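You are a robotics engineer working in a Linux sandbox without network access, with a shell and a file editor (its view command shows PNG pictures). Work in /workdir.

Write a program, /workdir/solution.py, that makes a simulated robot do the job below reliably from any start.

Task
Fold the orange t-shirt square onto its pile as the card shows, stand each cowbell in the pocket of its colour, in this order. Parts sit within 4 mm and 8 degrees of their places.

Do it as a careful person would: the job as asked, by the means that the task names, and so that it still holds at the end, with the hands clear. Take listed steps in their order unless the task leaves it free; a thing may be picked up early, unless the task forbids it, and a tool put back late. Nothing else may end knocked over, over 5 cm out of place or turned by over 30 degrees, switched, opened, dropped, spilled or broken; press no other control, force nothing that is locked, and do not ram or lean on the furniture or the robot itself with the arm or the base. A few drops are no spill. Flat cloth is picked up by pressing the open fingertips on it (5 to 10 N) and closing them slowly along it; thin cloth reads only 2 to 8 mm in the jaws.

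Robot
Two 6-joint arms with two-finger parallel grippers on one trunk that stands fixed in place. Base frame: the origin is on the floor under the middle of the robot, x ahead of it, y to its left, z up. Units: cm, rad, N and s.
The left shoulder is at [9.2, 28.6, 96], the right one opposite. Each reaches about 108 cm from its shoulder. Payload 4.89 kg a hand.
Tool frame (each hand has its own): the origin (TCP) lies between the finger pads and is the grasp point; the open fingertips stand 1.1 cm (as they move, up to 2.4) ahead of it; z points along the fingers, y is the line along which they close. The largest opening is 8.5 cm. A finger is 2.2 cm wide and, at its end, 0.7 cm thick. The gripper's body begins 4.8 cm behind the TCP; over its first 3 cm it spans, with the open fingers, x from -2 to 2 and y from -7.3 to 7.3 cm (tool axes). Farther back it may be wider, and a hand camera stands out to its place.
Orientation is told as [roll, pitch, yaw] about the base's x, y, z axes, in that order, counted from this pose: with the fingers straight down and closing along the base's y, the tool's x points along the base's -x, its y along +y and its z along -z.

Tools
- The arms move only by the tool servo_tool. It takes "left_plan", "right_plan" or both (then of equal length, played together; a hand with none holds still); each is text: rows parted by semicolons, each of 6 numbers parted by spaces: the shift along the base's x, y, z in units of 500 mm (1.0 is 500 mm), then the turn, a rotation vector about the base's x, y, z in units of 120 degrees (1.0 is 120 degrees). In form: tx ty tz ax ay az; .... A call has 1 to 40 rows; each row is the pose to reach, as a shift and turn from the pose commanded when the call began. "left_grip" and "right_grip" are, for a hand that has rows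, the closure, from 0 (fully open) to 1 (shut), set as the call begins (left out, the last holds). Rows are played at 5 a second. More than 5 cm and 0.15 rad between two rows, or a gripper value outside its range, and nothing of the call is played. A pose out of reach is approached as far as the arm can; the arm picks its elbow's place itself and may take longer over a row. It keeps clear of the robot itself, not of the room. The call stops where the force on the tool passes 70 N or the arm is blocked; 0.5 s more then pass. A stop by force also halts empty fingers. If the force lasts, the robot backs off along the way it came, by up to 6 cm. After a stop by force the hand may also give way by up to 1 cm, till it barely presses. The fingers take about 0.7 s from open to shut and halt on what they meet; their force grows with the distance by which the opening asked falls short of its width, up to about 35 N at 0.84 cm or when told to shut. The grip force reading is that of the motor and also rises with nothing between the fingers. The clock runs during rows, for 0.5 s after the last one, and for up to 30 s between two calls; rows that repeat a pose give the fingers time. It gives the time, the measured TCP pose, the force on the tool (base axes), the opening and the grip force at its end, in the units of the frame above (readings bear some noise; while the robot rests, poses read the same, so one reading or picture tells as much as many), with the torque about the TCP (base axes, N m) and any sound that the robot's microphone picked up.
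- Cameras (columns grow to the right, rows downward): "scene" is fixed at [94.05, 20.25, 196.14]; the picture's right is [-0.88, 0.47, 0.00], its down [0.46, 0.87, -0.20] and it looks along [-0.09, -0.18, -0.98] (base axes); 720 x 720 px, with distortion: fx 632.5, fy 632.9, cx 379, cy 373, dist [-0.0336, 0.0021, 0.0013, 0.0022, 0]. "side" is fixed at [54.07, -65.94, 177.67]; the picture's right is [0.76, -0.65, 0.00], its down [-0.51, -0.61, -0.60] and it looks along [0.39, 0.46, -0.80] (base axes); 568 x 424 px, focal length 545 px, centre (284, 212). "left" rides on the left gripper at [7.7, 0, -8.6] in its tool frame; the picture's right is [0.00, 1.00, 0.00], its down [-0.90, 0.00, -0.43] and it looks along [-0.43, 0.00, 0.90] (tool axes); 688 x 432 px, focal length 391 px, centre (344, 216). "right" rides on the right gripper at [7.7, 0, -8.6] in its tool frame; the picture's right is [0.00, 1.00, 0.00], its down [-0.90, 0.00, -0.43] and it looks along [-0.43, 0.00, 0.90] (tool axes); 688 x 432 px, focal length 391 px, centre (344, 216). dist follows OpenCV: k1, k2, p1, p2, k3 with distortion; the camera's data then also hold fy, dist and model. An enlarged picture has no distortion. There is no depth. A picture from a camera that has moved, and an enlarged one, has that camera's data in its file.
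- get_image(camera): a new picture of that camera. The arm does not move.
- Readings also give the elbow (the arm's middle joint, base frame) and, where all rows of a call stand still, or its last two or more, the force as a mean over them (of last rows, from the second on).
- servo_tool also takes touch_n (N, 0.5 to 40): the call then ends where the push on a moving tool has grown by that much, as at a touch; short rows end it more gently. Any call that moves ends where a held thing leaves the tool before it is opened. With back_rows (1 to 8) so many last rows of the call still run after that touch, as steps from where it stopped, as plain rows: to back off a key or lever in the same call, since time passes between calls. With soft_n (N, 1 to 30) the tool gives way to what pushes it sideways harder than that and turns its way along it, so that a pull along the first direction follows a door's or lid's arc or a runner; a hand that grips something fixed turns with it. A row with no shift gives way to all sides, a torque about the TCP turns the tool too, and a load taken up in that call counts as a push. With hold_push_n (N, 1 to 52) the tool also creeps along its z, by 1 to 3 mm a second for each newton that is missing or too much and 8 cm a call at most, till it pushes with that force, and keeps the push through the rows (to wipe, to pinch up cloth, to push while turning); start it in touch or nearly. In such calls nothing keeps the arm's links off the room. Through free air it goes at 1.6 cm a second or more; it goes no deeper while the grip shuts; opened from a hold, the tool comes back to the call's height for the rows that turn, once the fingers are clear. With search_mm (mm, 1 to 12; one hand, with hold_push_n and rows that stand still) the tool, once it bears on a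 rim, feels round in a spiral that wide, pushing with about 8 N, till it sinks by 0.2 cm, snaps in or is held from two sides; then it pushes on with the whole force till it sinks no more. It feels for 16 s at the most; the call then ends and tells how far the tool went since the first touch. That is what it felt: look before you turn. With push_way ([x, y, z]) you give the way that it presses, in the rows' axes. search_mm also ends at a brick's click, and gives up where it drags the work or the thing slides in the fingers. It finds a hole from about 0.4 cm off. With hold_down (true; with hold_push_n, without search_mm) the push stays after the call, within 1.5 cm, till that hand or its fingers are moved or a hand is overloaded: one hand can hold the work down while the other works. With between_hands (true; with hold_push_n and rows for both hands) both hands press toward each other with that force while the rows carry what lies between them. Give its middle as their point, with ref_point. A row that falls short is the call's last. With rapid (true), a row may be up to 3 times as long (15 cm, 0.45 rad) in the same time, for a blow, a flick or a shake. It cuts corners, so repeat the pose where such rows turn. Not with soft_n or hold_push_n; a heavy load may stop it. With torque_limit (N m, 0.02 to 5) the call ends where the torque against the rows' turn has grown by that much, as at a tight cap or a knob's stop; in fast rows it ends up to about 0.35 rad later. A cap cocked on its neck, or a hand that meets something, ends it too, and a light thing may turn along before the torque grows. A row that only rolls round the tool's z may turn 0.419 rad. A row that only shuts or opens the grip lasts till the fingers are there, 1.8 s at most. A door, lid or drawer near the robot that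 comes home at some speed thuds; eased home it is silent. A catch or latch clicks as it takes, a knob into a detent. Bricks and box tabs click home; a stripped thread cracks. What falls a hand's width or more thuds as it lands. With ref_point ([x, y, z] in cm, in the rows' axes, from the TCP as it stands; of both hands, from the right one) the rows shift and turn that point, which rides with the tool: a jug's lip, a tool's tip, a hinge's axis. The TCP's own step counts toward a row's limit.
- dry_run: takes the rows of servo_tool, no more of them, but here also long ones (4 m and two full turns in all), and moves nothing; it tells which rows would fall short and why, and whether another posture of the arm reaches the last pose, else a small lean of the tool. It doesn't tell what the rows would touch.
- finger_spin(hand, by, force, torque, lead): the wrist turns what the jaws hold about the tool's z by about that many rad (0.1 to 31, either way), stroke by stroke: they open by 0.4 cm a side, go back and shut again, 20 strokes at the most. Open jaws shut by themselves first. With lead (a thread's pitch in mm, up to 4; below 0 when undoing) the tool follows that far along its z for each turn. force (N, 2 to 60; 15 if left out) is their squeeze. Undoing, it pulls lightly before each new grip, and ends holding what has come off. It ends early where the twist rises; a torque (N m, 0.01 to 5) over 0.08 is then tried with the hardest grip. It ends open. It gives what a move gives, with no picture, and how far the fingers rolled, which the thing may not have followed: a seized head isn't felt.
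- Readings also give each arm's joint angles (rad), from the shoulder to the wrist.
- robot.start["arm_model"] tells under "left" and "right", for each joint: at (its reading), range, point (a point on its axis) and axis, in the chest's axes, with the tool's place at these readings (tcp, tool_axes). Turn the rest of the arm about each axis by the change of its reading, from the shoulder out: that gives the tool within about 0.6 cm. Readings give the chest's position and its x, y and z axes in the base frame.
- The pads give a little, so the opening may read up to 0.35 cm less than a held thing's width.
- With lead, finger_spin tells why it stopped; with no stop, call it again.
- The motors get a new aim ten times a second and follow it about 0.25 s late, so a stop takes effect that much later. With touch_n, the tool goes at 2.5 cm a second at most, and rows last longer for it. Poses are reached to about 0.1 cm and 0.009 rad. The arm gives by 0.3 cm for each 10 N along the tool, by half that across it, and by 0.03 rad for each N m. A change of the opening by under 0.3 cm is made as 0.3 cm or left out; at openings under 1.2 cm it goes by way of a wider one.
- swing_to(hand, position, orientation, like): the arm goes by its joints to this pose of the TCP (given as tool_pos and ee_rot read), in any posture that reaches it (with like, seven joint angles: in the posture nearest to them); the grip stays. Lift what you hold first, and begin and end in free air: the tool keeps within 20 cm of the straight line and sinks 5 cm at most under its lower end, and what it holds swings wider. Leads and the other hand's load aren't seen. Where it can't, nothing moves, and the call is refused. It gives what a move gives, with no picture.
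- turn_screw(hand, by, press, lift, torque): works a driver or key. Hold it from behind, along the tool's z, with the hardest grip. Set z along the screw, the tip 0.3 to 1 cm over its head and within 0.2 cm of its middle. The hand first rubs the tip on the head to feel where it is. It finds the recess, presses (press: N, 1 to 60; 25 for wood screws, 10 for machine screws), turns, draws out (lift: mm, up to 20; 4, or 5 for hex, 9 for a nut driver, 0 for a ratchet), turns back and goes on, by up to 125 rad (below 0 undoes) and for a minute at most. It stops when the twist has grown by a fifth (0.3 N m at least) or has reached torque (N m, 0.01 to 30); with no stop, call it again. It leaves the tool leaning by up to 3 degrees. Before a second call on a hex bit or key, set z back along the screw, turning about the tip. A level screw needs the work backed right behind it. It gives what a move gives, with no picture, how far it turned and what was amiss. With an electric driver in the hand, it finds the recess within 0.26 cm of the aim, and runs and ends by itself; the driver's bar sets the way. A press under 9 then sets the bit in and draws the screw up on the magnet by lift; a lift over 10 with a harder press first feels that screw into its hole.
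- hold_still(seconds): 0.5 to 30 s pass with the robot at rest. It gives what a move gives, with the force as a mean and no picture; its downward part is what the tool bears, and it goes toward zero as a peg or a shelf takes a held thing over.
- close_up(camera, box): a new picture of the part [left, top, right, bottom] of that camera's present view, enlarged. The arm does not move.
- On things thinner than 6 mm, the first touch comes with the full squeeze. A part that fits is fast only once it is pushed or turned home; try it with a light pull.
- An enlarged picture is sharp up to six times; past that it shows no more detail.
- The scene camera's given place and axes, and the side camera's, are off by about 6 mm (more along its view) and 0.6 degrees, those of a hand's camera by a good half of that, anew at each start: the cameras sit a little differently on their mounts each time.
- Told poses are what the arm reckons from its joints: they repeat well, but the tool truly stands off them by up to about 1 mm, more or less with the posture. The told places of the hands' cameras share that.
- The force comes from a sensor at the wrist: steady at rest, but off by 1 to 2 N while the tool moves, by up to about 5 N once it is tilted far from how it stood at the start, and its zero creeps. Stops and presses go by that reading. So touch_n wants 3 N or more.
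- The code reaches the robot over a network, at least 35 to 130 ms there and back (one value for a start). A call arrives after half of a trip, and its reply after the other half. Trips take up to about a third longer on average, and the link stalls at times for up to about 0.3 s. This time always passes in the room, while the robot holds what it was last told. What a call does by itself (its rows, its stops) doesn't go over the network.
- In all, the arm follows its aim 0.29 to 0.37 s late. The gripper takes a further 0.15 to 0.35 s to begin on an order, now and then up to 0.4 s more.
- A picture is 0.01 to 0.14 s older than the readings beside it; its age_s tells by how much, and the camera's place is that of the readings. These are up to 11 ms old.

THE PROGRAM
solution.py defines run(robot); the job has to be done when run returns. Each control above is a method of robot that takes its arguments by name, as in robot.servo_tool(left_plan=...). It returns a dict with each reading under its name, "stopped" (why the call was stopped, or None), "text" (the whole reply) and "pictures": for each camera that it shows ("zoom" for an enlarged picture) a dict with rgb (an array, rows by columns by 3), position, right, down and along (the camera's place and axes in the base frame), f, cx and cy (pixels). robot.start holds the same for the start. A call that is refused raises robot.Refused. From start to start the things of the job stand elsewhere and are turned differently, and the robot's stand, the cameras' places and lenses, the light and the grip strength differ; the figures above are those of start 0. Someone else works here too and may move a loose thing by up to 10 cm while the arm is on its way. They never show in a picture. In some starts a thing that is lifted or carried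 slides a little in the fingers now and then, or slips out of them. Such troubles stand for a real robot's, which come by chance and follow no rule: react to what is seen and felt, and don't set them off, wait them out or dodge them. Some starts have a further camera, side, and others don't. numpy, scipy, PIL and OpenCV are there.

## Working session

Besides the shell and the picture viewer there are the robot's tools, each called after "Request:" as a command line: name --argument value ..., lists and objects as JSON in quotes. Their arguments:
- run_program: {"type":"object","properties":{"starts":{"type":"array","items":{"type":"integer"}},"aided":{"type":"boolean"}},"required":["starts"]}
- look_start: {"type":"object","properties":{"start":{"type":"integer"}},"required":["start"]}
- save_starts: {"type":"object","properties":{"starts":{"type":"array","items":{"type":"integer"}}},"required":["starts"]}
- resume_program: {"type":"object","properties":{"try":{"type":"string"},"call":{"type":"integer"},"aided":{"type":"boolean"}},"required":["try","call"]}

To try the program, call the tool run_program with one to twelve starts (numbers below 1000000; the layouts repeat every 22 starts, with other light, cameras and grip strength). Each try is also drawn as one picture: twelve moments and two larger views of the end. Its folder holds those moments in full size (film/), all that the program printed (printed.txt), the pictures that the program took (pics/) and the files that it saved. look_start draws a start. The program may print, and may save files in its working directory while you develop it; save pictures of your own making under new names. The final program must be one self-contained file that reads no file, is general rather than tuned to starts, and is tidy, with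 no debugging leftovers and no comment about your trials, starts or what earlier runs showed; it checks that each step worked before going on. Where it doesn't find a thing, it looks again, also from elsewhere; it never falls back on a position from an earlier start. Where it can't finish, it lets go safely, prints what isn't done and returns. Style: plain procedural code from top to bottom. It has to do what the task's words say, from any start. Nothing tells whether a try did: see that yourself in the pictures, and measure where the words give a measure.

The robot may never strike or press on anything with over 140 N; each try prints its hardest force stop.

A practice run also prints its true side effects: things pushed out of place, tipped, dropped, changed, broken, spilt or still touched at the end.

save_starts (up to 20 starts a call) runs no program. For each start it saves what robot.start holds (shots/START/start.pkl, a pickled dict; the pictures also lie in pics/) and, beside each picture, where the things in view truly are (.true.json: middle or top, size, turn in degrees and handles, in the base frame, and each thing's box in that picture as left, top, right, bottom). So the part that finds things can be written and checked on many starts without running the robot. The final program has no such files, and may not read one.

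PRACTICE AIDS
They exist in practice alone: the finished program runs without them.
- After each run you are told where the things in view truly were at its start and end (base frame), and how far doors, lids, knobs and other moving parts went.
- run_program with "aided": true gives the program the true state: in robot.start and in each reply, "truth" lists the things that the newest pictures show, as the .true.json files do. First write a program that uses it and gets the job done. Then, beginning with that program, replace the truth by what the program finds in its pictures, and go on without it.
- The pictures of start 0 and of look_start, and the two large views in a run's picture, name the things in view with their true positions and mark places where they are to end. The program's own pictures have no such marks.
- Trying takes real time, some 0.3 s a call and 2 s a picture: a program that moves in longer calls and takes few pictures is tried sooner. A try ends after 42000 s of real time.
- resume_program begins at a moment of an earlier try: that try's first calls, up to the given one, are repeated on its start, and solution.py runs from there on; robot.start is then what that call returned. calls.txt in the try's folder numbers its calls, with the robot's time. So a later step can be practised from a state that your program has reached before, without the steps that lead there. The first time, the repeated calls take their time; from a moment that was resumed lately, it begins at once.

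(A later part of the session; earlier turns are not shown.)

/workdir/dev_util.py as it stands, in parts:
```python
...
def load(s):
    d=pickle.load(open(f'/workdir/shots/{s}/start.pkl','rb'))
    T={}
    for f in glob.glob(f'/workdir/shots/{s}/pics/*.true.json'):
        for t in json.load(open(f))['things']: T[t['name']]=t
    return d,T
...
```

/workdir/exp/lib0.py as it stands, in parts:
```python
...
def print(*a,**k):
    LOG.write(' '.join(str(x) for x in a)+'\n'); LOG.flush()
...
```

```bash
cd /workdir; cat exp/e7.py; cat dev_util.py mont.py lg.py
```

```text
def tl(yaw,fwd,inw=0,toward=0): return ori(0,fwd,0)@R0.T@ori(yaw,inw,toward)
def W(h): return S['r'][h+'_gripper_width']
def offhand(h): return [back(h,4,2),back(h,4,8)]
def look(name,c,z=74.4,half=30,off=offhand,ry=0):
    path('look',left=off('left')+[(np.array([c[0]-8,c[1],112.]),ori(0,-5))],right=off('right')+[(np.array([52,-50,102.]),ori(ry))],left_grip=0,right_grip=0)
    if MOCK: return None
    P=sil(pic('left'),c,z,half,name); sh(); return P
def edge(P,axis,sign,lo,hi):
    o=1-axis; T=np.arange(lo,hi,1.); V=[sign*np.max(sign*P[np.abs(P[:,o]-t)<.3,axis]) for t in T]
    return np.poly1d(np.polyfit(T,V,1))
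def run(robot):
    init(robot); k=(which()//22)%12; y0=-2; xe=54; print('variant',k)
    try: body(robot,k,y0,xe)
    except Exception:
        import traceback; print(traceback.format_exc())
def up(h): return [(S[h][0]+UP*2,S[h][1])]
def pileview(name,z):
    move(right=(np.array([64,-38,108.]),ori(0,-10)),right_grip=0,tag='pv'); P=sil(pic('right'),(68,-39),z,18,name); sh(); print([(t['centre'],t['yaw']) for t in S['truth'] if 'folded' in t['name']] if not MOCK else '')
    return P
def rect(P):
    (cx,cy),(a,b),ang=cv2.minAreaRect(P.astype(np.float32)); q=(ang+45)%90-45
    if abs(q-ang)%180>45: a,b=b,a
    return np.array([cx,cy]),q,a,b
def dv(a): return np.array([np.cos(np.radians(a)),np.sin(np.radians(a))])
def Rx(t): return Rot.from_euler('x',t,degrees=True).as_matrix()
def pinch2(w,z,**A):
    path('over',**{h:[at(p,z[h]+9,R,w[h])] for h,(p,R) in A.items()},**{h+'_grip':G(w[h]) for h in A})
    path('down',step=3,hold=1,**{h:[at(p,z[h]+1.5,R,w[h]),at(p,z[h]-0.1,R,w[h])] for h,(p,R) in A.items()})
    for h in A: pic(h)
    move(n=4,tag='shut',**{h:at(p,z[h]-0.15,R) for h,(p,R) in A.items()},**{h+'_grip':1 for h in A})
    for h in A: pic(h)
def body(robot,k,y0,xe):
    P=pileview('pile',77.3); pc,ang,a,b=rect(P); print('pile',pc,a,b,ang)
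    if MOCK: pc=np.array([68,-38.]); ang=9
    shift_bell('red',(91,42))
    stage1(y0,xe)
    C,N=oc()
    if MOCK: C=np.array([[57.7,14,],[57.4,-17],[78,-23],[76,19]]); N=np.array([86.4,-2])
    ws=4.5; w=3.5; sl=15
    ps=N+[-2.4-(sl-13.2)*0.6-1.6,sl]; ss=sl-ws/2+1.3
    ph=C[0]+[-0.6,0.0]+[1.8,-(w/2-1)]; sh_=16.25-(w-1)+1.3
    Rh=ori(0,33,0); Rs=ori(0,12,0); T=45
    path('over',left=[at(ph,83,Rh,w)],right=[at(ps,83,Rs,ws)],left_grip=G(w),right_grip=G(ws))
    path('down',step=3,hold=1,left=[at(ph,75.7,Rh,w),at(ph,74.2,Rh,w)],right=[at(ps,75.7,Rs,ws),at(ps,74.0,Rs,ws)])
    pic('right')
    move(n=4,tag='shut',left=at(ph,74.15,Rh),right=at(ps,73.95,Rs),left_grip=1,right_grip=1)
    for again in range(2):
        if MOCK or W('right')>=.1: break
        print('EMPTY'); pic('right'); ws=5.5; ps=ps+[-.5,0]; ss-=.5
        move(right=at(ps,78,Rs,ws),right_grip=G(ws),hold=2); path('down',step=3,hold=1,right=[at(ps,75.7,Rs,ws),at(ps,74.0,Rs,ws)]); move(n=4,tag='shut',right=at(ps,73.95,Rs),right_grip=1)
    def two(x,z,half,fwd,dx=0,dz=0): return at((x,y0+2+half),z,tl(-90,fwd)),at((x+dx,y0+2-half),z+dz,tl(-90,fwd))
    m=(ph+ps)/2
    L=[(at(ph,84,Rh),at(ps,84,Rs))]
    for f,z,half in((0.25,97,15),(0.6,110,16.5),(1,118,17)):
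        a=np.radians(180-90*f); c=m*(1-f)+np.array([72,y0+2])*f; u=np.array([np.cos(a),np.sin(a)])
        L.append((at(c+half*u,z,ori(-90*f,25*(1-f),0)),at(c-half*u,z,ori(-90*f,20*(1-f),45))))
    if go(L,'lift2',step=4.2)['stopped']: return
    go([two(72,118,22,0)],'stretch',touch_n=3); half=(tip('left')[1]-tip('right')[1])/2-0.5
    if MOCK: half=20
    print('half',half)
    xc=65.4; dx=sh_-ss; xl=xc-sh_
    if go([two(88,117,half,55,dx),two(89,108.5,half,55,dx),two(72,91,half,T,dx),two(xl+4,78,half,T,dx),two(xl,75.3,half,T,dx)],'lay2',step=4)['stopped']: return
    def fold(f,hgt):
        out=[]
        for s in(sh_,ss):
            r=s-9; out.append((xc-9-r*np.cos(f*np.pi),75+hgt*r*np.sin(f*np.pi)+0.3*f))
        return two(out[0][0],out[0][1],half,T-(T+40)*f,out[1][0]-out[0][0],out[1][1]-out[0][1])
    go([fold(f,0.7) for f in(.25,.5,.75,1)],'fold1',step=2,hold=1)
    release(3.0)
    P=look('fold1',(70,y0))
    if MOCK: P=sil(load_pic('048_zoom.png'),(70,y0))
    # far fold
    yh,yc=P[:,1].max(),P[:,1].min(); near=edge(P,0,-1,yc+9,yh-3); far=edge(P,0,1,yc+24,yh-5)
    neck=P[P[:,1]<yc+1.2,0]; xn=(neck.max()+neck.min())/2
    hem=edge(P,1,1,near(yh)+2,far(yh)-2); xh=far(yh); sv=P[P[:,0]>P[:,0].max()-.4].mean(0)
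    print('near',near.c,'far',far.c,'hem',hem.c,'yc',yc,'neck',xn,neck.max()-neck.min(),'sleeve',sv)
    crease=lambda y:near(y)+17.9
    w=3.5; msl='xxsxyxxsxyxs'[k]
    ph=np.array([xh+1-w/2,hem(xh)-1.3]); Rh=ori(-90); th=45; es=sv[0]; ws=w
    if msl=='x': ps=sv+[1-w/2,0]; Rs=ori(90); ts=45
    elif msl=='y': ps=sv+[-1.4,0]; Rs=ori(20,22,20); ts=20; es=sv[0]-4
    else:
        x=near(yc)+9+15; ps=np.array([x,P[np.abs(P[:,0]-x)<.3,1].min()+2]); ws=4.5; es=x+ws/2-.5; Rs=ori(90); ts=45
    pinch2(dict(left=w,right=ws),dict(left=74.2,right=74.15),left=(ph,Rh),right=(ps,Rs))
    def fold2(f,hgt):
        out=[]
        for p,R,e,t in((ph,Rh,xh,th),(ps,Rs,es,ts)):
            x1=2*crease(p[1])-e+1.9; r=(p[0]-x1)/2
            out.append(at((x1+r+r*np.cos(f*np.pi),p[1]),74.5+hgt*r*np.sin(f*np.pi)+0.9*f,tl(0,t*f)@R0.T@R))
        return tuple(out)
    if go([fold2(f,0.7) for f in(.15,.3,.5,.7,.85,1)],'fold2',step=3,hold=1)['stopped']: return
    release(3.0)
    P=look('fold2',(66,y0),74.6)
    if MOCK: P=sil(load_pic('064_zoom.png'),(70,y0))
    # collar over to the hem
    yh,yc=P[:,1].max(),P[:,1].min(); near=edge(P,0,-1,yc+9,yh-3); far=edge(P,0,1,yc+16,yh-3); mid=(near+far)/2
    hem=edge(P,1,1,near(yh)+2,far(yh)-2); yh=hem(mid(yh)); L=yh-yc
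    print('strip',near.c,far.c,'L',L,'width',far(yh)-near(yh),far(yc)-near(yc))
    H=[11,14][k%2]; w=[3.8,4.5][(k//2)%2]; d=[6.8,7.3][(k//4)%2]; t0=7
    e=lambda x:P[np.abs(P[:,0]-x)<1.1,1].min()
    xm=mid(yc); pl=np.array([xm+d,e(xm+d)-.7+w/2]); pr=np.array([xm-d,e(xm-d)-.7+w/2])
    Rl=Rx(t0)@ori(0,10,0); Rr=Rx(t0)@ori(0,38,0)
    def arc(p,R,f,t):
        y1=yh-(p[1]+w/2-yc); y=p[1]+(y1-p[1])*f; z=74.4+2*f+H*np.sin(np.pi*f)**.8
        return at((p[0]+mid(y)-mid(p[1]),y),z,Rx(-t*min(1,2*f))@R)
    Fs=(.04,.12,.25,.5,.75,.88,.96,.9999)
    move(left=(np.array([74,-5,97.]),ori(0,10,0)),right=(np.array([54,-35,97.]),ori(0,38,0)))
    pinch2(dict(left=w,right=w),dict(left=74.45,right=74.55),left=(pl,Rl),right=(pr,Rr))
    if path('fold3',step=3,hold=1,left=[arc(pl,Rl,f,42) for f in Fs],right=[arc(pr,Rr,f,27) for f in Fs])['stopped']: return
    pic('left'); pic('right')
    release(3.0)
    path('off',left=offhand('left')+[(np.array([70,30,100.]),ori(0))],right=offhand('right')+[(np.array([52,5,95.]),ori(0,30))])
    path('off',right=[(np.array([55,-30,100.]),ori(0))])
    P=look('fold3',(66,10),75,20,up)
    c,a0,l1,w1=rect(P) if not MOCK else (np.array([65.5,10]),0,18.5,21.5)
    print('packet',c,a0,l1,w1); wd=l1
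    mode=['hold5','hold10','pos','cage','spin6','lift5.5','lift7','arc','hold3','cage','spin3','lift6'][k]
    turn=ang-90-a0; c2=np.array([max(pc[0],68),c[1]-6]); u=dv(ang); v=dv(ang+90); Fs=np.linspace(0,1,7)[1:]
    if mode[:3] in('hol','pos'):
        def two2(f,z):
            a=a0+140+turn*f; m=c+(c2-c)*f
            return at(m+8.2*dv(a),z,ori(-45+turn*f,12,a+180)),at(m-8.2*dv(a),z,ori(135+turn*f,12,a))
        move(left=(np.array([58,25,97.]),ori(-45)),right=(np.array([68,-15,97.]),ori(135)),left_grip=1,right_grip=1)
        go([two2(0,84),two2(0,76.3 if mode!='pos' else 74.9)],'on',step=3,hold=1)
        if mode=='pos': go([two2(f,74.9) for f in Fs],'rot',step=1.5,hold=1)
        else:
            n=float(mode[4:]); play({h:[S[h]]*6 for h in SIDE},'press',hold_push_n=n); sync(); z=(tip('left')[2]+tip('right')[2])/2; print('press z',tip('left'),tip('right'))
            go([two2(f,z) for f in Fs],'rot',step=1.5,hold=1,hold_push_n=n); sync()
    if mode=='cage':
        def two2(f,z,out=0):
            a=a0+turn*f; m=c+(c2-c)*f; r=wd/2+1.3+out
            return at(m-r*dv(a),z+.3,ori(a,15,a),8.5),at(m+r*dv(a),z,ori(a+172,5,a),8.5)
        move(left=(np.array([54,25,97.]),ori(0)),right=(np.array([72,-15,97.]),ori(150)))
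        go([two2(0,84,1),two2(0,74.3,1),two2(0,74.3,-.3)],'on',step=3,hold=1); pic('left'); pic('right')
        go([two2(f,74.3,-.3) for f in Fs]+[two2(1,74.3,1)],'rot',step=1.5,hold=1)
    if mode[:4]=='spin':
        one=lambda f,z:at(c+(c2-c)*f,z,ori(a0+90+turn*f),8.5); n=float(mode[4:])
        move(left=(np.array([56,42,100.]),ori(0)),right=(np.array([62,-5,97.]),ori(90)))
        path('on',step=3,hold=1,right=[one(0,84),one(0,76.3)]); play({'right':[S['right']]*6},'press',hold_push_n=n); sync(); z=S['right'][0][2]-1.1; print('press z',z)
        path('rot',step=1.5,hold=1,right=[one(f,z) for f in Fs],hold_push_n=n); sync()
    Rt=lambda t,y=ang:ori(y,t,y+90)
    if mode[:3] in('lif','arc'):
        w=5.5 if mode=='arc' else float(mode[4:]); t=10 if mode=='lift6' else 0
        n1=dv(a0); p=c+n1*(wd/2+.8-w/2); y=a0+90
        move(left=(np.array([56,42,100.]),ori(0)),right=(np.array([66,-5,97.]),ori(90)))
        pinch2(dict(right=w),dict(right=74.6+t*.03),right=(p,Rt(t,y)))
        q=pc-v*(9.2-1.8)
        if mode=='arc':
            path('drag',step=2.5,hold=1,right=[at(p,76.5,Rt(0,y)),at(p-n1*1.5,82,Rt(15,y)),at(p-n1*2-v*4,86,Rt(25,y-25)),at(p-n1*3-v*12,86,Rt(35,y+turn*.7)),at(pc+v*24,86,Rt(40)),at(pc+v*9,86,Rt(45))]); snap('mid',pc+v*9,22,78)
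        else:
            hang=wd-2.5; T=lambda f:(p-n1*9)*(1-f)+(pc+v*9)*f
            path('lift',step=2.5,hold=1,right=[at(p,76.5,Rt(t,y)),at(p-n1*2,83,Rt(5,y)),at(p-n1*6,74+hang,Rt(0,y)),at(T(0),80+hang,Rt(0,y))]); zoom('side',[*T(0),88],18)
            path('carry',step=3,hold=2,right=[at(T(.5),81+hang,Rt(0,y+turn*.7)),at(T(1),80.5+hang,Rt(0))]); zoom('side',[*T(1),88],18)
            path('lay',step=2,right=[at(pc+v*8,78.5+hang*.9,Rt(10)),at(pc+v*3,78.5+hang*.6,Rt(30))])
        path('drag',step=2,hold=1,right=[at(q+v*5,83.5,Rt(45)),at(q+v*1,80.5,Rt(45)),at(q,79.6,Rt(45))])
    else:
        path('off',left=[(S['left'][0]+UP*9,S['left'][1])],right=[(S['right'][0]+UP*9,S['right'][1])],step=3)
        path('off',left=[(S['left'][0]+[0,8,8],ori(-60))],right=[(np.array([64,-35,100.]),ori(45))])
        P=look('turned',c2,75,20,up)
        c1,a1,l1,w1=rect(P) if not MOCK else (c2,ang,22,18); print('turned',c1,a1,l1,w1,'want',c2,ang)
        u1=dv(a1); v1=dv(a1+90); w={0:5.5,1:4.5,2:5.5,3:6.5,4:5.5,8:5,9:5.5,10:4.5}[k]; t={0:0,1:0,2:10,3:10,4:20,8:10,9:0,10:15}[k]; Hh=[9,6][k%2]
        p=c1-v1*(w1/2+.8-w/2); move(left=(np.array([52,30,100.]),ori(0)))
        pinch2(dict(right=w),dict(right=74.5+t*.04),right=(p,Rt(t,a1)))
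        q=pc-v*(9.2-1.8)
        path('drag',step=2.5,hold=1,right=[at(p+v1*.3,76.5,Rt(t,a1)),at(p+v1*.8,74+Hh*.8,Rt(20,a1)),at(p-v*3,74+Hh,Rt(35)),at(pc+v*14,75.5+Hh,Rt(45)),at(pc+v*9,76.5+Hh,Rt(45))]); snap('mid',pc+v*9,22,78)
        path('drag',step=2,hold=1,right=[at(q+v*5,78+Hh*.5,Rt(45)),at(q+v*1,80.5,Rt(45)),at(q,79.6,Rt(45))])
    pic('right'); snap('held',pc,18,79)
    play({'right':[(S['right'][0]+UP*.1*(i+1),S['right'][1]) for i in range(3)]},'open',right_grip=G(3.0))
    path('off',step=2.5,right=[(S['right'][0]-np.array([*v,0])*4+UP*1,S['right'][1]),(S['right'][0]-np.array([*v,0])*6+UP*10,S['right'][1])])
    print('top',rect(pileview('top',79))); move(right=S['right'][0]+[0,-16,-4]); pic('right'); zoom('side',[*pc,79],16)
    # nudge tests
    R=ori(ang+90)
    if k%3==0:
        path('nudge',step=1,right=[at(pc,86,R,8.5),at(pc,80,R,8.5),at(pc-v*2,80,R,8.5),at(pc-v*2,86,R,8.5)],right_grip=0)
    elif k%3==1:
        path('nudge',step=1.5,right=[at(pc+v*13,88,R,8.5),at(pc+v*13,78.6,R,8.5),at(pc+v*8.3,78.6,R,8.5),at(pc+v*13,78.6,R,8.5),at(pc+v*13,88,R,8.5)],right_grip=0)
    else:
        R=ori(ang)
        for s_ in(-8,-3,2,7):
            q=pc+u*s_; path('pat',step=3,right=[at(q,85,R,8.5),at(q,79.0,R,8.5),at(q,79.0,R,8.5),at(q,85,R,8.5)])
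    print('patted',rect(pileview('patted',79))); zoom('side',[*pc,79],16)
def load_pic(n):
    p='/workdir/runs/006_start5/pics/'+n; c=json.load(open(p.replace('.png','.json'))); c['rgb']=cv2.imread(p)[...,::-1].copy(); return c
import json,pickle,glob,numpy as np,cv2
def load(s):
    d=pickle.load(open(f'/workdir/shots/{s}/start.pkl','rb'))
    T={}
    for f in glob.glob(f'/workdir/shots/{s}/pics/*.true.json'):
        for t in json.load(open(f))['things']: T[t['name']]=t
    return d,T
def project(cam,P):
    P=np.asarray(P,float); q=P-np.asarray(cam['position'])
    z=q@np.asarray(cam['along']); z=np.where(z>1e-3,z,np.nan)
    x=q@np.asarray(cam['right'])/z; y=q@np.asarray(cam['down'])/z
    if cam.get('dist') is not None:
        k1,k2,p1,p2,k3=cam['dist']; r2=x*x+y*y; g=1+k1*r2+k2*r2*r2+k3*r2**3
        x,y=x*g+2*p1*x*y+p2*(r2+2*x*x),y*g+p1*(r2+2*y*y)+2*p2*x*y
    return np.stack([cam['f']*x+cam['cx'],cam.get('fy',cam['f'])*y+cam['cy']],-1)
def ortho(cam,z=74,x0=20,x1=150,y0=-120,y1=90,res=3):
    xs=x1-(np.arange(int((x1-x0)*res))+.5)/res; ys=y1-(np.arange(int((y1-y0)*res))+.5)/res
    X,Y=np.meshgrid(xs,ys,indexing='ij')
    uv=np.nan_to_num(project(cam,np.stack([X,Y,np.full_like(X,z)],-1)),nan=-10).astype(np.float32)-0.5
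    return cv2.remap(cam['rgb'],uv[...,0],uv[...,1],cv2.INTER_LINEAR)
def loadpic(p):
    c=json.load(open(p.replace('.png','.json'))); c['rgb']=cv2.imread(p)[...,::-1].copy(); return c
def save(p,im): cv2.imwrite(p,np.ascontiguousarray(im[...,::-1]))
def tile(ims,n):
    h=max(i.shape[0] for i in ims); w=max(i.shape[1] for i in ims)
    W=np.zeros((h*((len(ims)+n-1)//n),w*n,3),np.uint8)
    for k,i in enumerate(ims): W[(k//n)*h:(k//n)*h+i.shape[0],(k%n)*w:(k%n)*w+i.shape[1]]=i
    return W
import sys,glob
from dev_util import *
# usage: mont.py ncols height file...
n=int(sys.argv[1]); H=int(sys.argv[2]); ims=[]
for f in sys.argv[3:]:
    im=cv2.imread(f)[...,::-1]; k=H/max(im.shape[:2]); im=cv2.resize(im,None,fx=k,fy=k,interpolation=cv2.INTER_AREA).copy()
    cv2.putText(im,f.replace('runs/','').replace('pics/','').replace('.png','').replace('.jpg','').replace('start',''),(3,14),0,0.5,(255,255,0),1); ims.append(im)
save('/workdir/tmp/a.jpg',tile(ims,n))
import sys,re
pat=sys.argv[1]
for f in sys.argv[2:]:
    print('==',f)
    for l in open(f+'/log.txt'):
        if re.search(pat,l):
            l=l.replace('stop=None','').replace(' []','').replace(', ',',').rstrip()
            print(l[:230])
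```

```bash
cd /workdir; cat mock.py aud.sh tmp/lay.py; ls shots | wc -l; ls runs | head -80; ls runs/011_start5 runs/011_start5/pics | head -120
```

```text
import sys,os,pickle,numpy as np
from scipy.spatial.transform import Rotation as Rot
from dev_util import load
R0=np.diag([-1.,1,-1])
class Mock:
    class Refused(Exception): pass
    def __init__(s,k):
        d,T=load(k%22); s.start=d; d['truth']=list(T.values()); s.t=0
        s.P={h:(np.array(d[h+'_tool_pos']),np.eye(3)) for h in('left','right')}; s.w={'left':8.5,'right':8.5}
    def rep(s,**k):
        r=dict(s.start); r['text']=''; r['time']=round(s.t,1); r.pop('truth')
        for h in s.P: r[h+'_tool_pos']=list(np.round(s.P[h][0],2)); r[h+'_ee_rot']=list(Rot.from_matrix(s.P[h][1]).as_euler('xyz')); r[h+'_gripper_width']=s.w[h]
        r.update(k); return r
    def servo_tool(s,**k):
        for h in s.P:
            if h+'_plan' not in k: continue
            rows=np.array([[float(x) for x in r.split()] for r in k[h+'_plan'].split(';')]); assert len(rows)<=40
            D=np.diff(np.vstack([np.zeros(6),rows]),axis=0); assert np.linalg.norm(D[:,:3],axis=1).max()*50<=(15 if k.get('rapid') else 5.001)
            p,R=s.P[h]; s.P[h]=(p+rows[-1,:3]*50,Rot.from_rotvec(rows[-1,3:]*np.radians(120)).as_matrix()@R)
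            if h+'_grip' in k: s.w[h]=8.5*(1-k[h+'_grip'])
        s.t+=len(rows)*.2+.6
        return s.rep()
    def get_image(s,camera): return s.rep(pictures={camera:s.start['pictures'][camera]})
    def close_up(s,camera,box): return s.rep(pictures={'zoom':s.start['pictures'][camera]})
if __name__=='__main__':
    k=int(sys.argv[1]); os.environ['MOCK']='1'; d=f'/workdir/tmp/mock_start{k}'; os.makedirs(d,exist_ok=True); os.chdir(d)
    if os.path.exists('log.txt'): os.remove('log.txt')
    G={}; exec(open('/workdir/solution.py').read(),G); m=Mock(k); G['run'](m); print('time',m.t)
    print(''.join(l for l in open('log.txt') if 'AUDIT' in l))
for s in "$@"; do echo "== $s"; python3 mock.py $s | python3 -c "
import sys,re
for l in sys.stdin:
    if 'AUDIT' not in l:
        if l.strip(): print(l.rstrip())
        continue
    f=lambda k:[float(x) for x in re.findall(k+r' (-?[\d.]+?)(?: |$)',l.strip())]
    q=[abs(float(x)) for m in re.findall(r'q6 (-?\d\.\d)\.\.(-?\d\.\d)',l) for x in m]
    if min(f('spare'))<0.7 or min(f('low'))<1.5 or min(f('clear'))<3 or max(q)>2.9 or min(f('sn'))<.4: print(l.rstrip())
"; done
import sys; sys.path.insert(0,'/workdir')
from dev_util import *
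ims=[]
for s in range(22):
    d,T=load(s); o=ortho(d['pictures']['scene'],74,25,135,-95,80,2.6).copy()
    P=lambda x,y:(int((80-y)*2.6),int((135-x)*2.6))
    for b in (42,-42): cv2.circle(o,P(6,b),int(92.7*2.6),(255,255,255),1)
    for n,t in T.items():
        if 'cowbell' in n: cv2.circle(o,P(*t['centre'][:2]),7,(255,0,255),1)
    cv2.putText(o,str(s),(4,18),0,.7,(255,255,0),2); ims.append(o)
save('tmp/a.jpg',tile(ims,4))
40
003_start0
004_start27
004_start29
004_start5
004_start6
004_start7
005_start116
005_start138
005_start28
005_start50
005_start6
005_start72
005_start94
006_start115
006_start137
006_start159
006_start27
006_start49
006_start5
006_start71
006_start93
007_start269
007_start291
007_start313
007_start335
007_start357
007_start379
007_start401
007_start423
007_start445
007_start467
007_start489
007_start511
008_start533
008_start555
008_start577
008_start599
008_start621
008_start643
008_start665
008_start687
008_start709
008_start731
008_start753
008_start775
009_start5
010_start27
011_start1017
011_start1039
011_start797
011_start819
011_start841
011_start863
011_start885
011_start907
011_start929
011_start951
011_start973
011_start995ls: cannot access 'runs/011_start5': No such file or directory
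ls: cannot access 'runs/011_start5/pics': No such file or directory
```

```bash
cd /workdir; python3 -c "
from dev_util import *
d,T=load(0)
for k,v in T.items(): print(k,json.dumps(v)[:700])
"; python3 mont.py 2 760 start0/pics/000_scene.png start0/pics/000_side.png start0/pics/000_left.png start0/pics/000_right.png
```

```text
orange t-shirt {"name": "orange t-shirt", "centre": [86.2, -13.4, 77.5], "corners": [[77.2, -13.3, 74.2], [88.5, -24.8, 75.1], [97.4, -11.6, 74.1], [85.5, -1.9, 74.2]], "top_z": 85.8, "own_corners": [[81.6, -12.6, 74.3], [85.3, -14.4, 74.1], [88.3, -21.7, 74.1], [87.4, -3.0, 74.1]], "lies_open": 0.21, "neck": [91.7, -13.7, 74.7], "box": [0, 286, 14, 314]}
prize board {"name": "prize board", "centre": [76.4, 27.4, 75.2], "size": [6.6, 27.0, 2.4], "yaw": 11.0, "tilt": 0, "foot_top_z": [74.0, 76.4], "box": [103, 192, 339, 282]}
gold cowbell {"name": "gold cowbell", "centre": [78.5, 1.9, 76.9], "size": [3.7, 2.5, 5.9], "yaw": -111.0, "tilt": 0, "foot_top_z": [74.0, 79.9], "box": [0, 239, 38, 277]}
silver cowbell {"name": "silver cowbell", "centre": [86.3, 19.3, 76.9], "size": [3.7, 2.5, 5.9], "yaw": 32.0, "tilt": 0, "foot_top_z": [74.0, 79.9]}
red cowbell {"name": "red cowbell", "centre": [66.8, 16.7, 76.9], "size": [3.7, 2.5, 5.9], "yaw": 55.0, "tilt": 0, "foot_top_z": [74.0, 79.9], "box": [78, 145, 135, 184]}
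green cowbell {"name": "green cowbell", "centre": [65.8, 28.0, 76.9], "size": [3.7, 2.5, 5.9], "yaw": 83.0, "tilt": 0, "foot_top_z": [74.0, 79.9], "box": [192, 139, 236, 172]}
blue cowbell {"name": "blue cowbell", "centre": [88.4, 44.9, 76.9], "size": [3.7, 2.5, 5.9], "yaw": 5.0, "tilt": 0, "foot_top_z": [74.0, 79.9], "box": [357, 302, 376, 350]}
```

View /workdir/tmp/a.jpg

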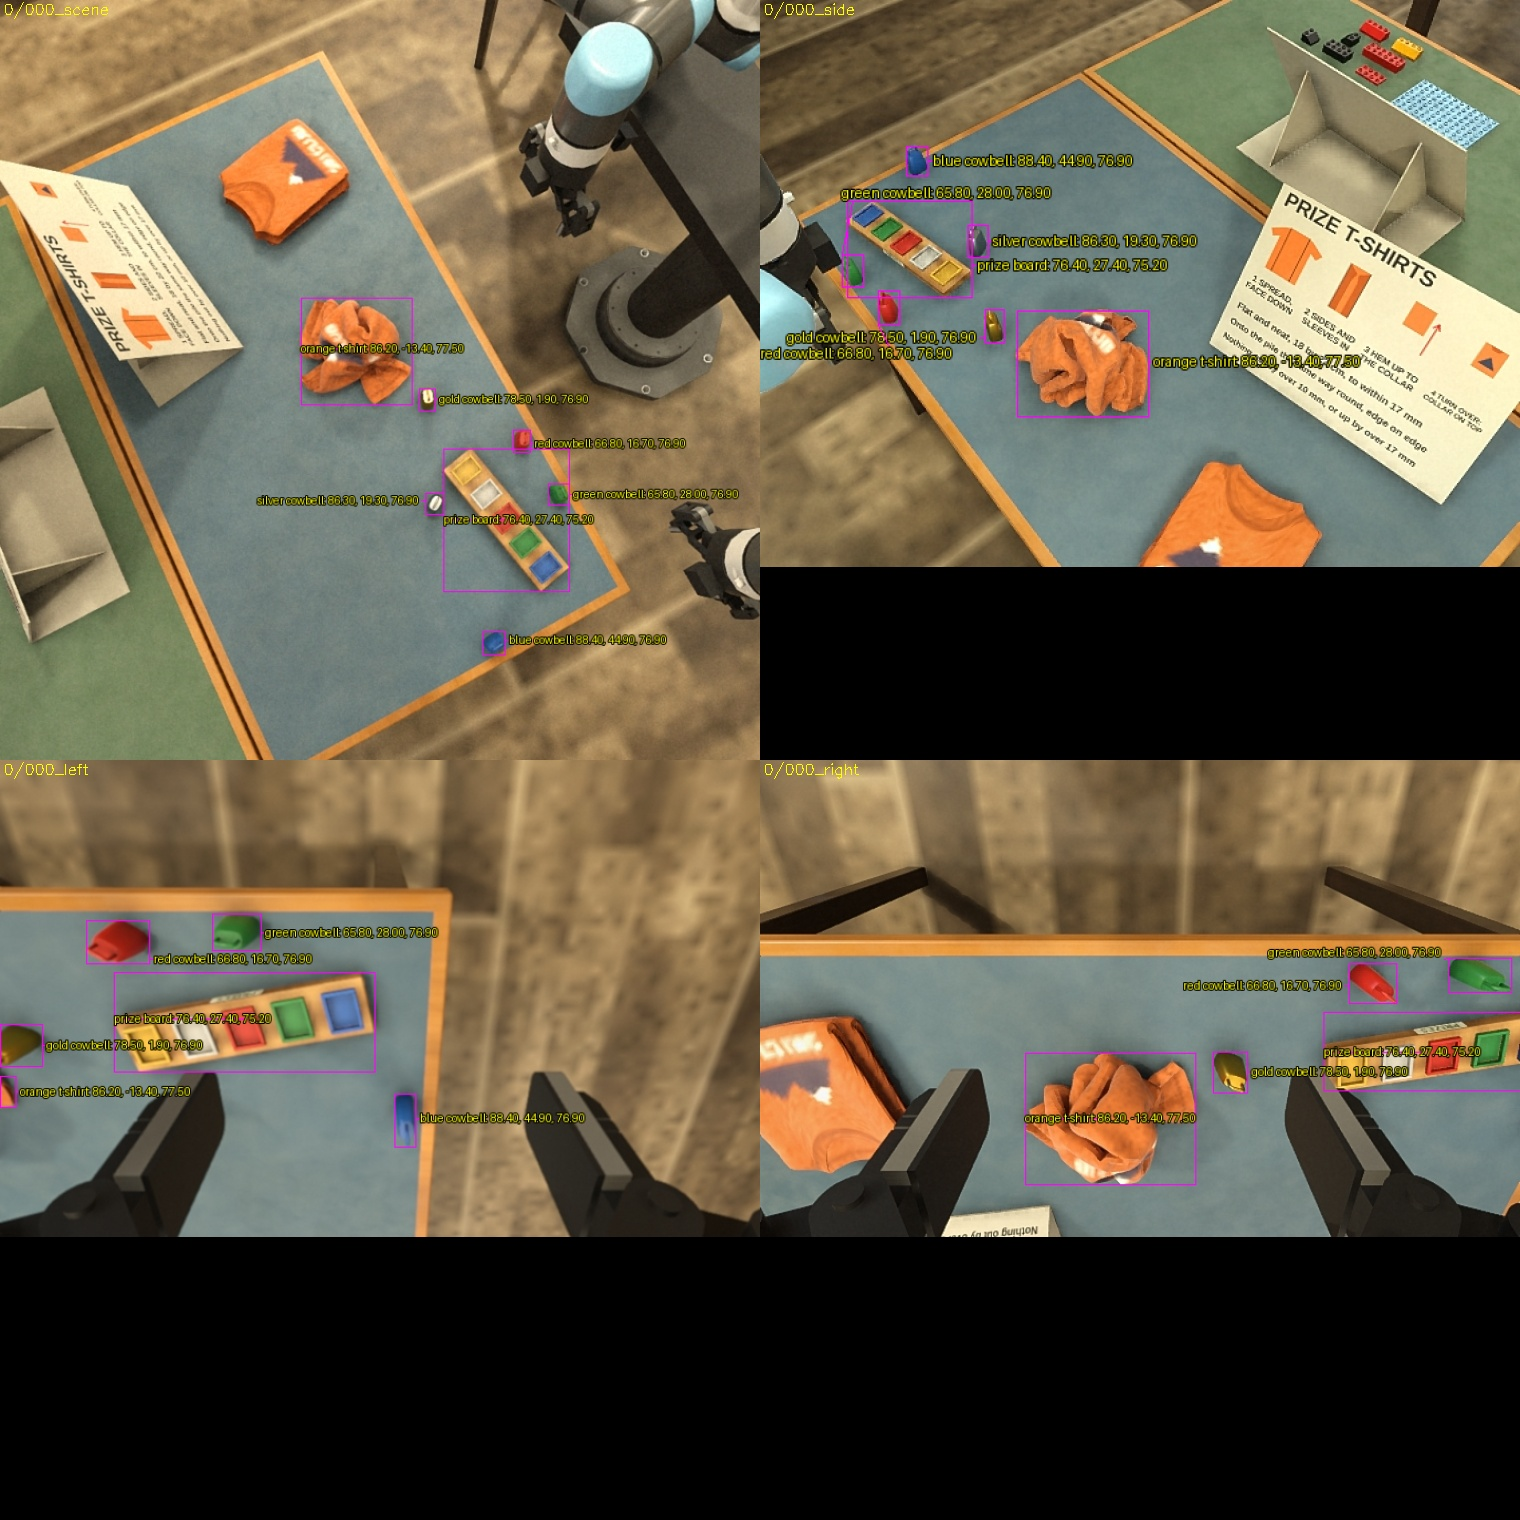

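```bash
cd /workdir; python3 tmp/lay.py; python3 -c "
from dev_util import *
for s in range(22):
    d,T=load(s)
    print(s,'L',np.round(d['left_tool_pos']),'R',np.round(d['right_tool_pos']),'sc',np.round(d['pictures']['scene']['position']),list(d['pictures']))
    print('   ',' '.join('%s(%.0f,%.0f,%s)'%(n.split()[0][:3],*t['centre'][:2],int(t.get('yaw',0))) for n,t in T.items()))
"
```

```text
0 L [ 61.  42. 108.] R [ 55.  -9. 112.] sc [ 94.  20. 196.] ['scene', 'right', 'left', 'side']
    ora(86,-13,0) pri(76,27,11) gol(78,2,-111) sil(86,19,32) red(67,17,55) gre(66,28,83) blu(88,45,5)
1 L [ 68.  31. 107.] R [ 66. -22. 107.] sc [ 92. -43. 187.] ['scene', 'right', 'left', 'side']
    ora(77,-20,0) pri(69,17,0) gol(61,23,-48) sil(68,35,-117) red(85,14,25) gre(60,11,170) blu(61,-0,-68) fol(71,-52,-98)
2 L [ 51.  23. 105.] R [ 60. -29. 106.] sc [ 45. -15. 193.] ['scene', 'right', 'left', 'side']
    ora(83,-27,0) pri(76,10,4) gol(86,14,104) sil(66,-13,1) red(81,30,-20) gre(65,31,41) blu(72,34,149) fol(78,-56,-91)
3 L [ 51.  22. 112.] R [ 54. -16. 108.] sc [ 67. -22. 195.] ['scene', 'right', 'left', 'side']
    ora(92,-13,0) pri(63,14,58) gol(58,5,-94) sil(53,9,0) red(75,-0,-14) gre(50,27,-87) blu(63,-8,117)
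4 L [ 51.  23. 107.] R [ 54. -14. 105.] sc [ 46. -35. 188.] ['scene', 'right', 'left', 'side']
    ora(82,-18,0) pri(84,24,0) gol(73,19,-58) sil(74,34,-32) red(76,28,168) gre(97,11,-42) blu(80,-5,-82)
5 L [ 55.  57. 112.] R [ 56.  -4. 105.] sc [ 33.  18. 195.] ['scene', 'right', 'left', 'side']
    ora(74,-3,0) pri(63,40,1) gol(55,45,109) sil(75,27,22) red(70,12,-128) gre(56,37,35) blu(82,31,-131)
6 L [ 52.  32. 103.] R [ 56.  -6. 105.] sc [ 98.  11. 192.] ['scene', 'right', 'left', 'side']
    ora(69,-12,0) pri(87,26,162) gol(58,28,-72) sil(73,45,92) red(75,13,-113) gre(67,35,-163) blu(63,16,-52)
7 L [ 54.  31. 104.] R [ 54. -16. 102.] sc [ 50. -38. 190.] ['scene', 'right', 'left', 'side']
    ora(74,-12,0) pri(70,25,-1) gol(93,26,35) sil(84,23,-51) red(78,10,32) gre(61,38,-125) blu(66,-1,-119)
8 L [ 52.  21. 110.] R [ 61. -27. 111.] sc [ 44.  -5. 194.] ['scene', 'right', 'left', 'side']
    ora(65,-20,0) pri(84,5,177) gol(63,13,7) sil(66,30,-151) red(67,6,-137) gre(59,25,136) blu(66,36,121) fol(73,-50,-122)
9 L [ 68.  33. 102.] R [ 60. -20. 110.] sc [ 53.  -2. 229.] ['scene', 'right', 'left', 'side']
    ora(82,-16,0) pri(84,27,-176) gol(79,2,13) sil(75,25,-101) red(77,8,116) gre(89,-3,-125) blu(95,14,-66)
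10 L [ 55.  12. 103.] R [ 54. -32. 103.] sc [ 27. -49. 221.] ['scene', 'right', 'left', 'side']
    ora(76,-36,0) pri(86,-8,-155) gol(59,-8,173) sil(70,2,20) red(67,-9,-58) gre(66,14,-91) blu(57,23,-133) fol(72,-60,-113)
11 L [ 50.  26. 110.] R [ 66. -27. 102.] sc [ 55.   0. 195.] ['scene', 'right', 'left', 'side']
    ora(74,-27,0) pri(71,12,-73) gol(63,30,68) sil(70,27,-133) red(61,-4,77) gre(56,26,53) blu(56,-5,-75) fol(69,-63,-99)
12 L [ 64.  30. 108.] R [ 69. -33. 102.] sc [ 76. -15. 198.] ['scene', 'right', 'left', 'side']
    ora(66,-29,0) pri(77,-4,11) gol(62,14,153) sil(80,21,158) red(67,-8,-66) gre(62,27,126) blu(69,17,-30) fol(74,-65,-112)
13 L [ 56.  26. 107.] R [ 58. -19. 108.] sc [ 87. -19. 197.] ['scene', 'right', 'left', 'side']
    ora(88,-16,0) pri(49,17,140) gol(66,-3,-101) sil(37,20,57) red(63,16,-99) gre(47,0,129) blu(74,-1,-50)
14 L [ 40.  51. 107.] R [ 47.   8. 107.] sc [ 77.  38. 200.] ['scene', 'right', 'left', 'side']
    ora(77,26,0) pri(42,54,45) gol(42,36,78) sil(51,63,27) red(57,35,-162) gre(34,49,-80) blu(62,42,-4)
15 L [ 55.  35. 103.] R [ 63. -19. 105.] sc [ 54. -29. 200.] ['scene', 'right', 'left', 'side']
    ora(69,-32,0) pri(67,20,0) gol(58,19,-3) sil(57,34,-80) red(58,-2,-10) gre(85,16,55) blu(57,27,-126)
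16 L [ 47.  -4. 112.] R [ 35. -50. 106.] sc [ 55. -95. 201.] ['scene', 'right', 'left', 'side']
    ora(77,-75,0) pri(60,-32,-128) gol(59,-63,71) sil(41,-45,114) red(62,-54,-160) gre(44,-28,168) blu(50,-45,-121)
17 L [ 53.  20. 111.] R [ 54. -15. 106.] sc [ 79. -52. 189.] ['scene', 'right', 'left', 'side']
    ora(90,-23,0) pri(53,14,46) gol(67,-6,-97) sil(61,23,-155) red(59,-6,153) gre(76,6,-53) blu(47,8,43)
18 L [ 61.  20. 110.] R [ 62. -27. 102.] sc [ 35. -38. 193.] ['scene', 'right', 'left', 'side']
    ora(79,-34,0) pri(92,15,157) gol(78,26,43) sil(70,27,-1) red(78,-8,-170) gre(76,2,-67) blu(64,14,78) fol(76,-58,-90)
19 L [ 51.  24. 111.] R [ 61. -21. 103.] sc [ 60. -30. 200.] ['scene', 'right', 'left', 'side']
    ora(83,-23,0) pri(85,7,177) gol(92,28,117) sil(74,26,100) red(73,-3,-115) gre(76,18,102) blu(71,4,55)
20 L [ 53.  27. 106.] R [ 68. -29. 103.] sc [ 35. -25. 228.] ['scene', 'right', 'left', 'side']
    ora(82,-24,0) pri(79,17,1) gol(68,18,-176) sil(81,-8,159) red(91,24,80) gre(69,30,-70) blu(71,-0,-5) fol(84,-51,-96)
21 L [ 59.  18. 112.] R [ 63. -25. 110.] sc [ 71.   1. 193.] ['scene', 'right', 'left', 'side']
    ora(71,-34,0) pri(80,6,-33) gol(63,-13,-156) sil(73,28,145) red(62,17,28) gre(65,8,-169) blu(76,23,89)
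```

View /workdir/tmp/a.jpg

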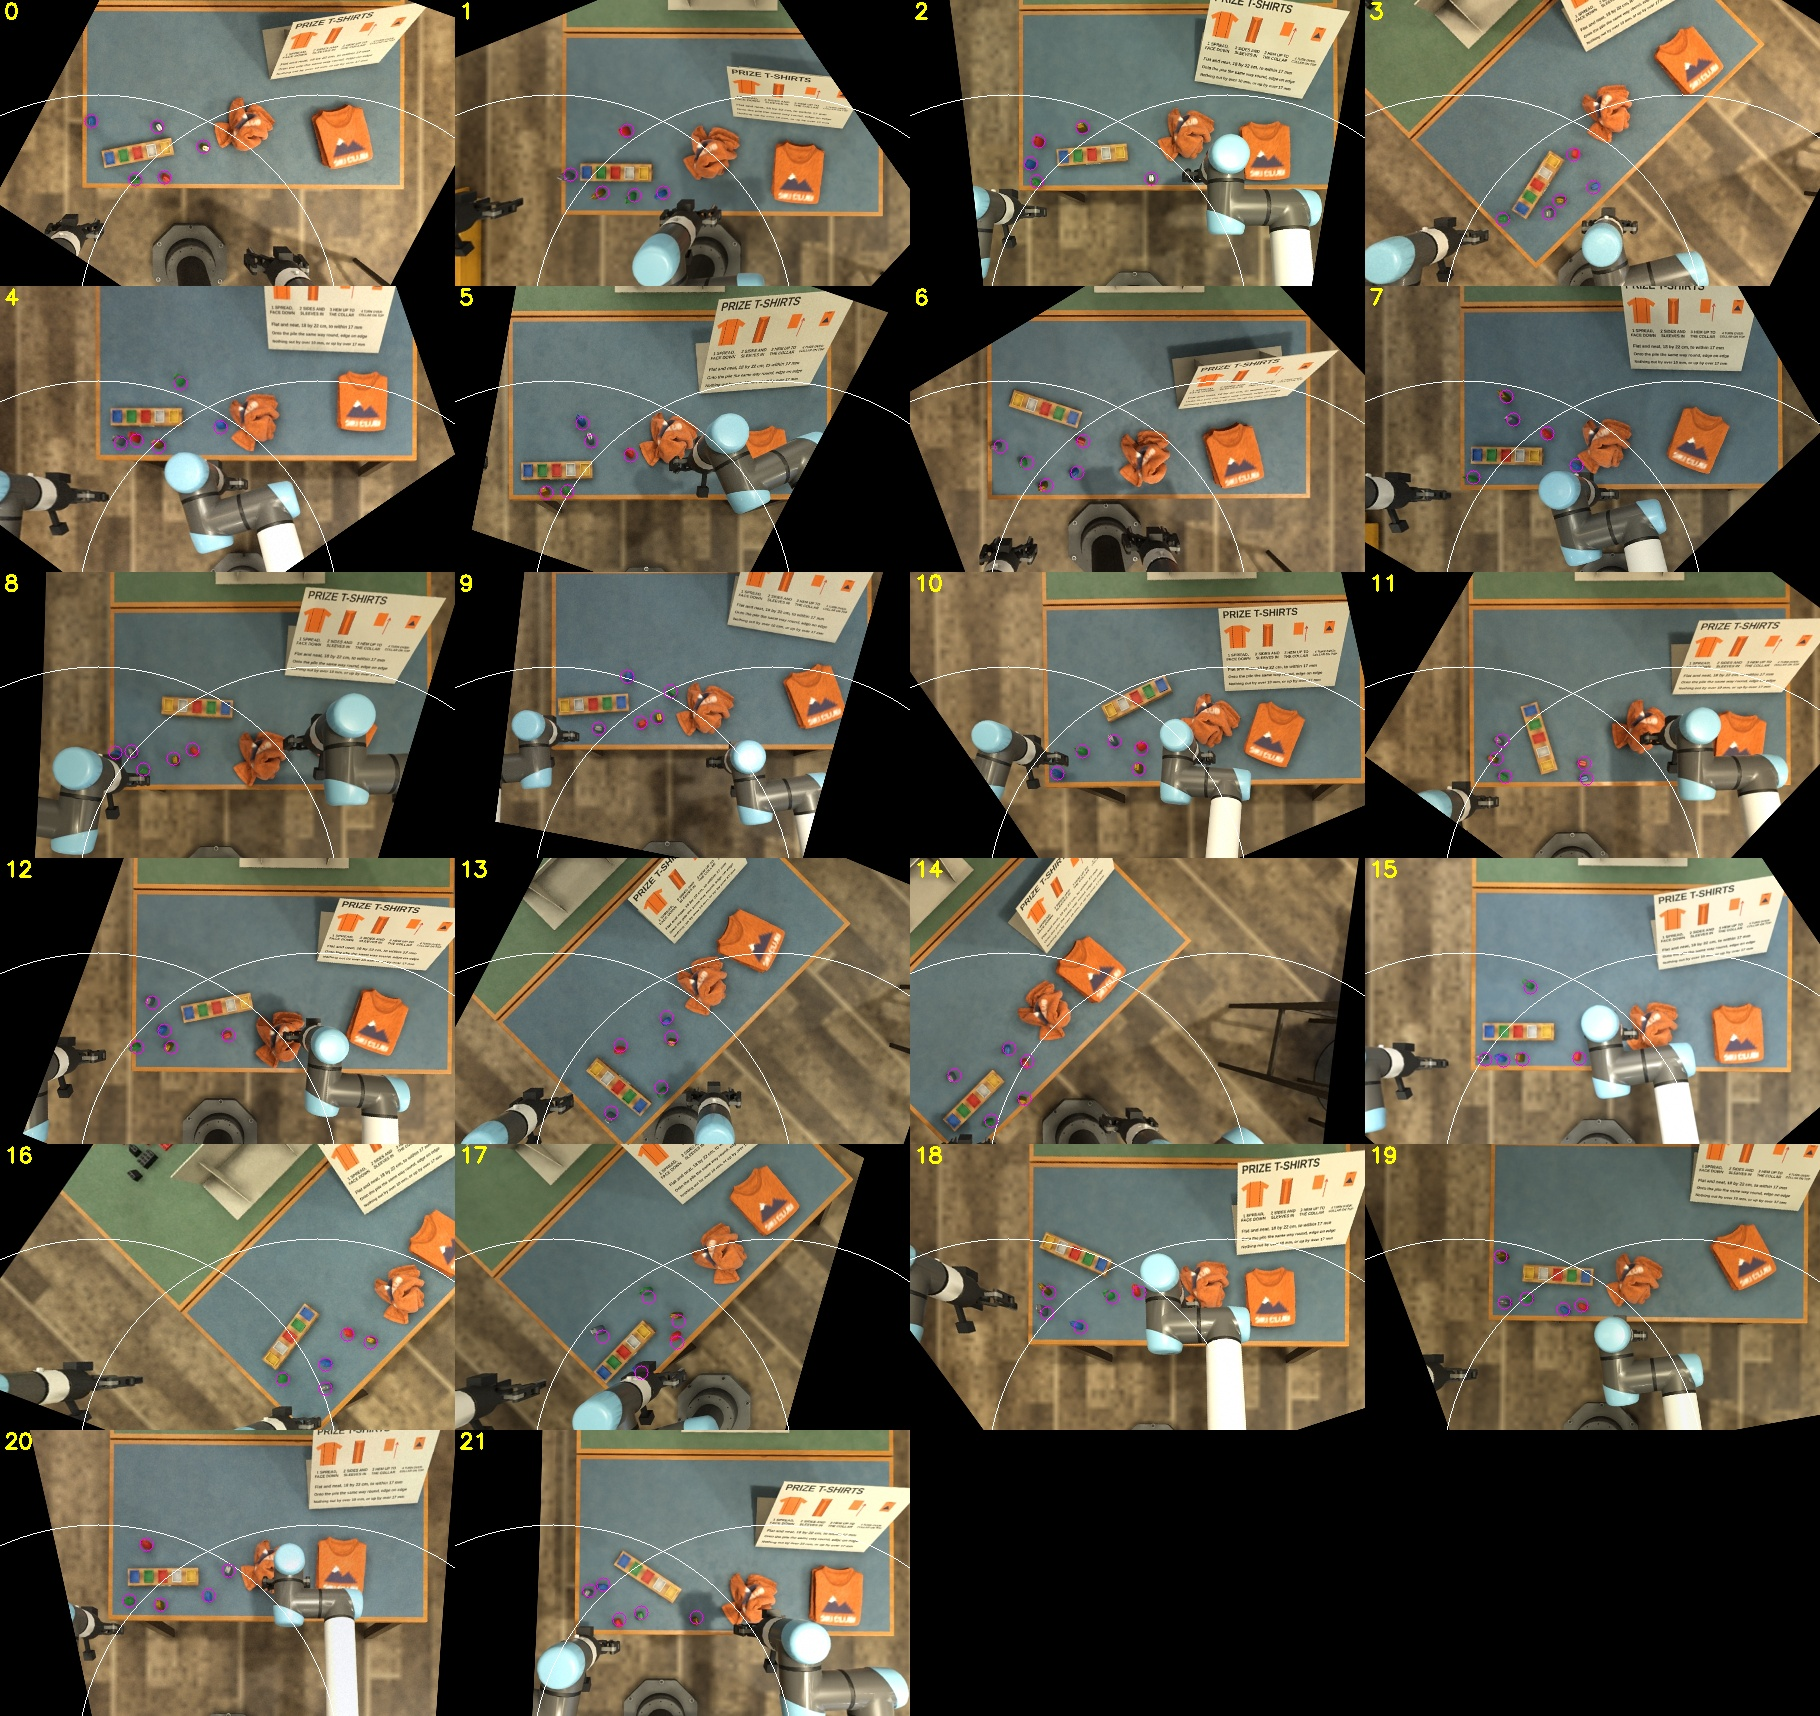

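```bash
cd /workdir; ls runs/007_start269/pics | head -100 | tr '\n' ' '; echo; sed -n 1,200p exp/e5.py | grep -n -i -A28 'def bell' | head -80; tail -30 exp/e5.py
```

```text
000_left.json 000_left.png 000_right.json 000_right.png 000_scene.json 000_scene.png 000_side.json 000_side.png 002_left.json 002_left.png 003_scene.json 003_scene.png 004_side.json 004_side.png 005_right.json 005_right.png 007_left.json 007_left.png 010_left.json 010_left.png 019_left.json 019_left.png 020_right.json 020_right.png 025_left.json 025_left.png 026_right.json 026_right.png 028_left.json 028_left.png 029_right.json 029_right.png 035_zoom.json 035_zoom.png 
    try: P=look('fold3',(66,-11),75,20)
    except Exception:
        if not MOCK: raise
    if MOCK: P=P[P[:,1]<0]; P=np.vstack([P,np.stack([np.arange(56,75,.1),np.zeros(190)],1)])
    yF,yc=P[:,1].max(),P[:,1].min(); near=edge(P,0,-1,yc+5,yF-2); far=edge(P,0,1,yc+5,yF-2); mid=(near+far)/2
    Fe=edge(P,1,1,near(yF)+2,far(yF)-2); xm=mid(yF); yF=Fe(xm); print('packet',yF-yc,far(yF)-near(yF),far(yc+3)-near(yc+3))
    w=[4,5.5,4,7][k%4]; Tl=[45,65][(k//4)%2]; drag=[3,1,-5][k//4]
    move(left=(np.array([xm,yF+42,96.]),ori(-90,50,-90)),right=(np.array([62,-20,95.]),ori(0))); pic('left')
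    p=np.array([xm,yF+1.0-w/2]); R=ori(0); pinch(w,z=dict(right=74.5),right=(p,R)); pic('left')
    r=path('lift4',step=3,hold=2,right=[at(p+[0,-1],77,R),at(p+[0,-8],90,R),at(p+[0,-14],99,R),at(p+[0,-14],105,R)]); pic('left'); zoom('side',[xm,yF-14,93],20); sh()
    if r['stopped']: return
    u=np.array([np.cos(np.radians(ang)),np.sin(np.radians(ang))]); hang=21.7-(w-1)*.7; end=-11+(w-1)*.7
    Rp=lambda t:ori(ang-90,t,ang)
    path('carry',hold=3,right=[at(pc+u*(end+hang+drag),78+hang+4,Rp(35))],left=[(np.array([xm-5,0,100.]),ori(-90,40,-90))]); pic('left'); zoom('side',[*pc,90],20)
    path('lay4',step=2,hold=1,right=[at(pc+u*(end+hang+drag),78.5+hang,Rp(35)),at(pc+u*(end+(hang+drag)*.5),79+hang*.5,Rp(Tl)),at(pc+u*(end+1),80.3,Rp(Tl)),at(pc+u*end,79.3,Rp(Tl))])
    pic('left'); pic('right'); zoom('scene',[*pc,79],18)
    play({'right':[(S['right'][0]+UP*.08*(i+1),S['right'][1]) for i in range(3)]},'open',right_grip=G(3))
    path('off',right=[back('right',4,0),back('right',7,6),(np.array([50,-60,100.]),ori(-30))],left=[S['left'],S['left'],(np.array([xm,-12,88.]),ori(-90,50,-90))]); pic('left')
    snap('end',pc,18,79); zoom('side',[*pc,79],18)
    path('view',right=[(np.array([70,-40,105.]),ori(0))],left=[(np.array([70,25,100.]),ori(0))],right_grip=0,left_grip=0); sil(pic('right'),(68,-39),78.5,18,'top'); sh()
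    # bell
    b=things()['silver cowbell']; c=np.array(b['centre']); R=ori((b['yaw']+90)%180-90)
    move(left=(np.array([c[0],c[1],92]),R)); pic('left'); move(left=(np.array([c[0],c[1],84]),R),left_grip=G(5)); pic('left')
    zg=[78,78.6,79.2][k%3]; move(left=(np.array([c[0],c[1],zg]),R),hold=1); pic('left'); grip('left',1,1); pic('left'); print(things().get('silver cowbell'))
    move(left=(np.array([c[0],c[1],90]),R)); pic('left')
    B=things()['prize board']; a=np.radians(B['yaw']); q=np.array(B['centre'][:2])+5.6*np.array([np.sin(a),-np.cos(a)]); R=ori(B['yaw'])
    move(left=(np.array([*q,90]),R)); pic('left'); move(left=(np.array([*q,zg+3]),R),hold=1); pic('left')
    move(left=(np.array([*q,zg]),R),n=12,touch_n=4,tag='insert'); pic('left'); grip('left',G(3.6),1); move(left=(np.array([*q,92]),R)); pic('left'); print(things().get('silver cowbell'),things().get('prize board'))
def load_pic(n):
    p='/workdir/runs/006_start5/pics/'+n; c=json.load(open(p.replace('.png','.json'))); c['rgb']=cv2.imread(p)[...,::-1].copy(); return c
```

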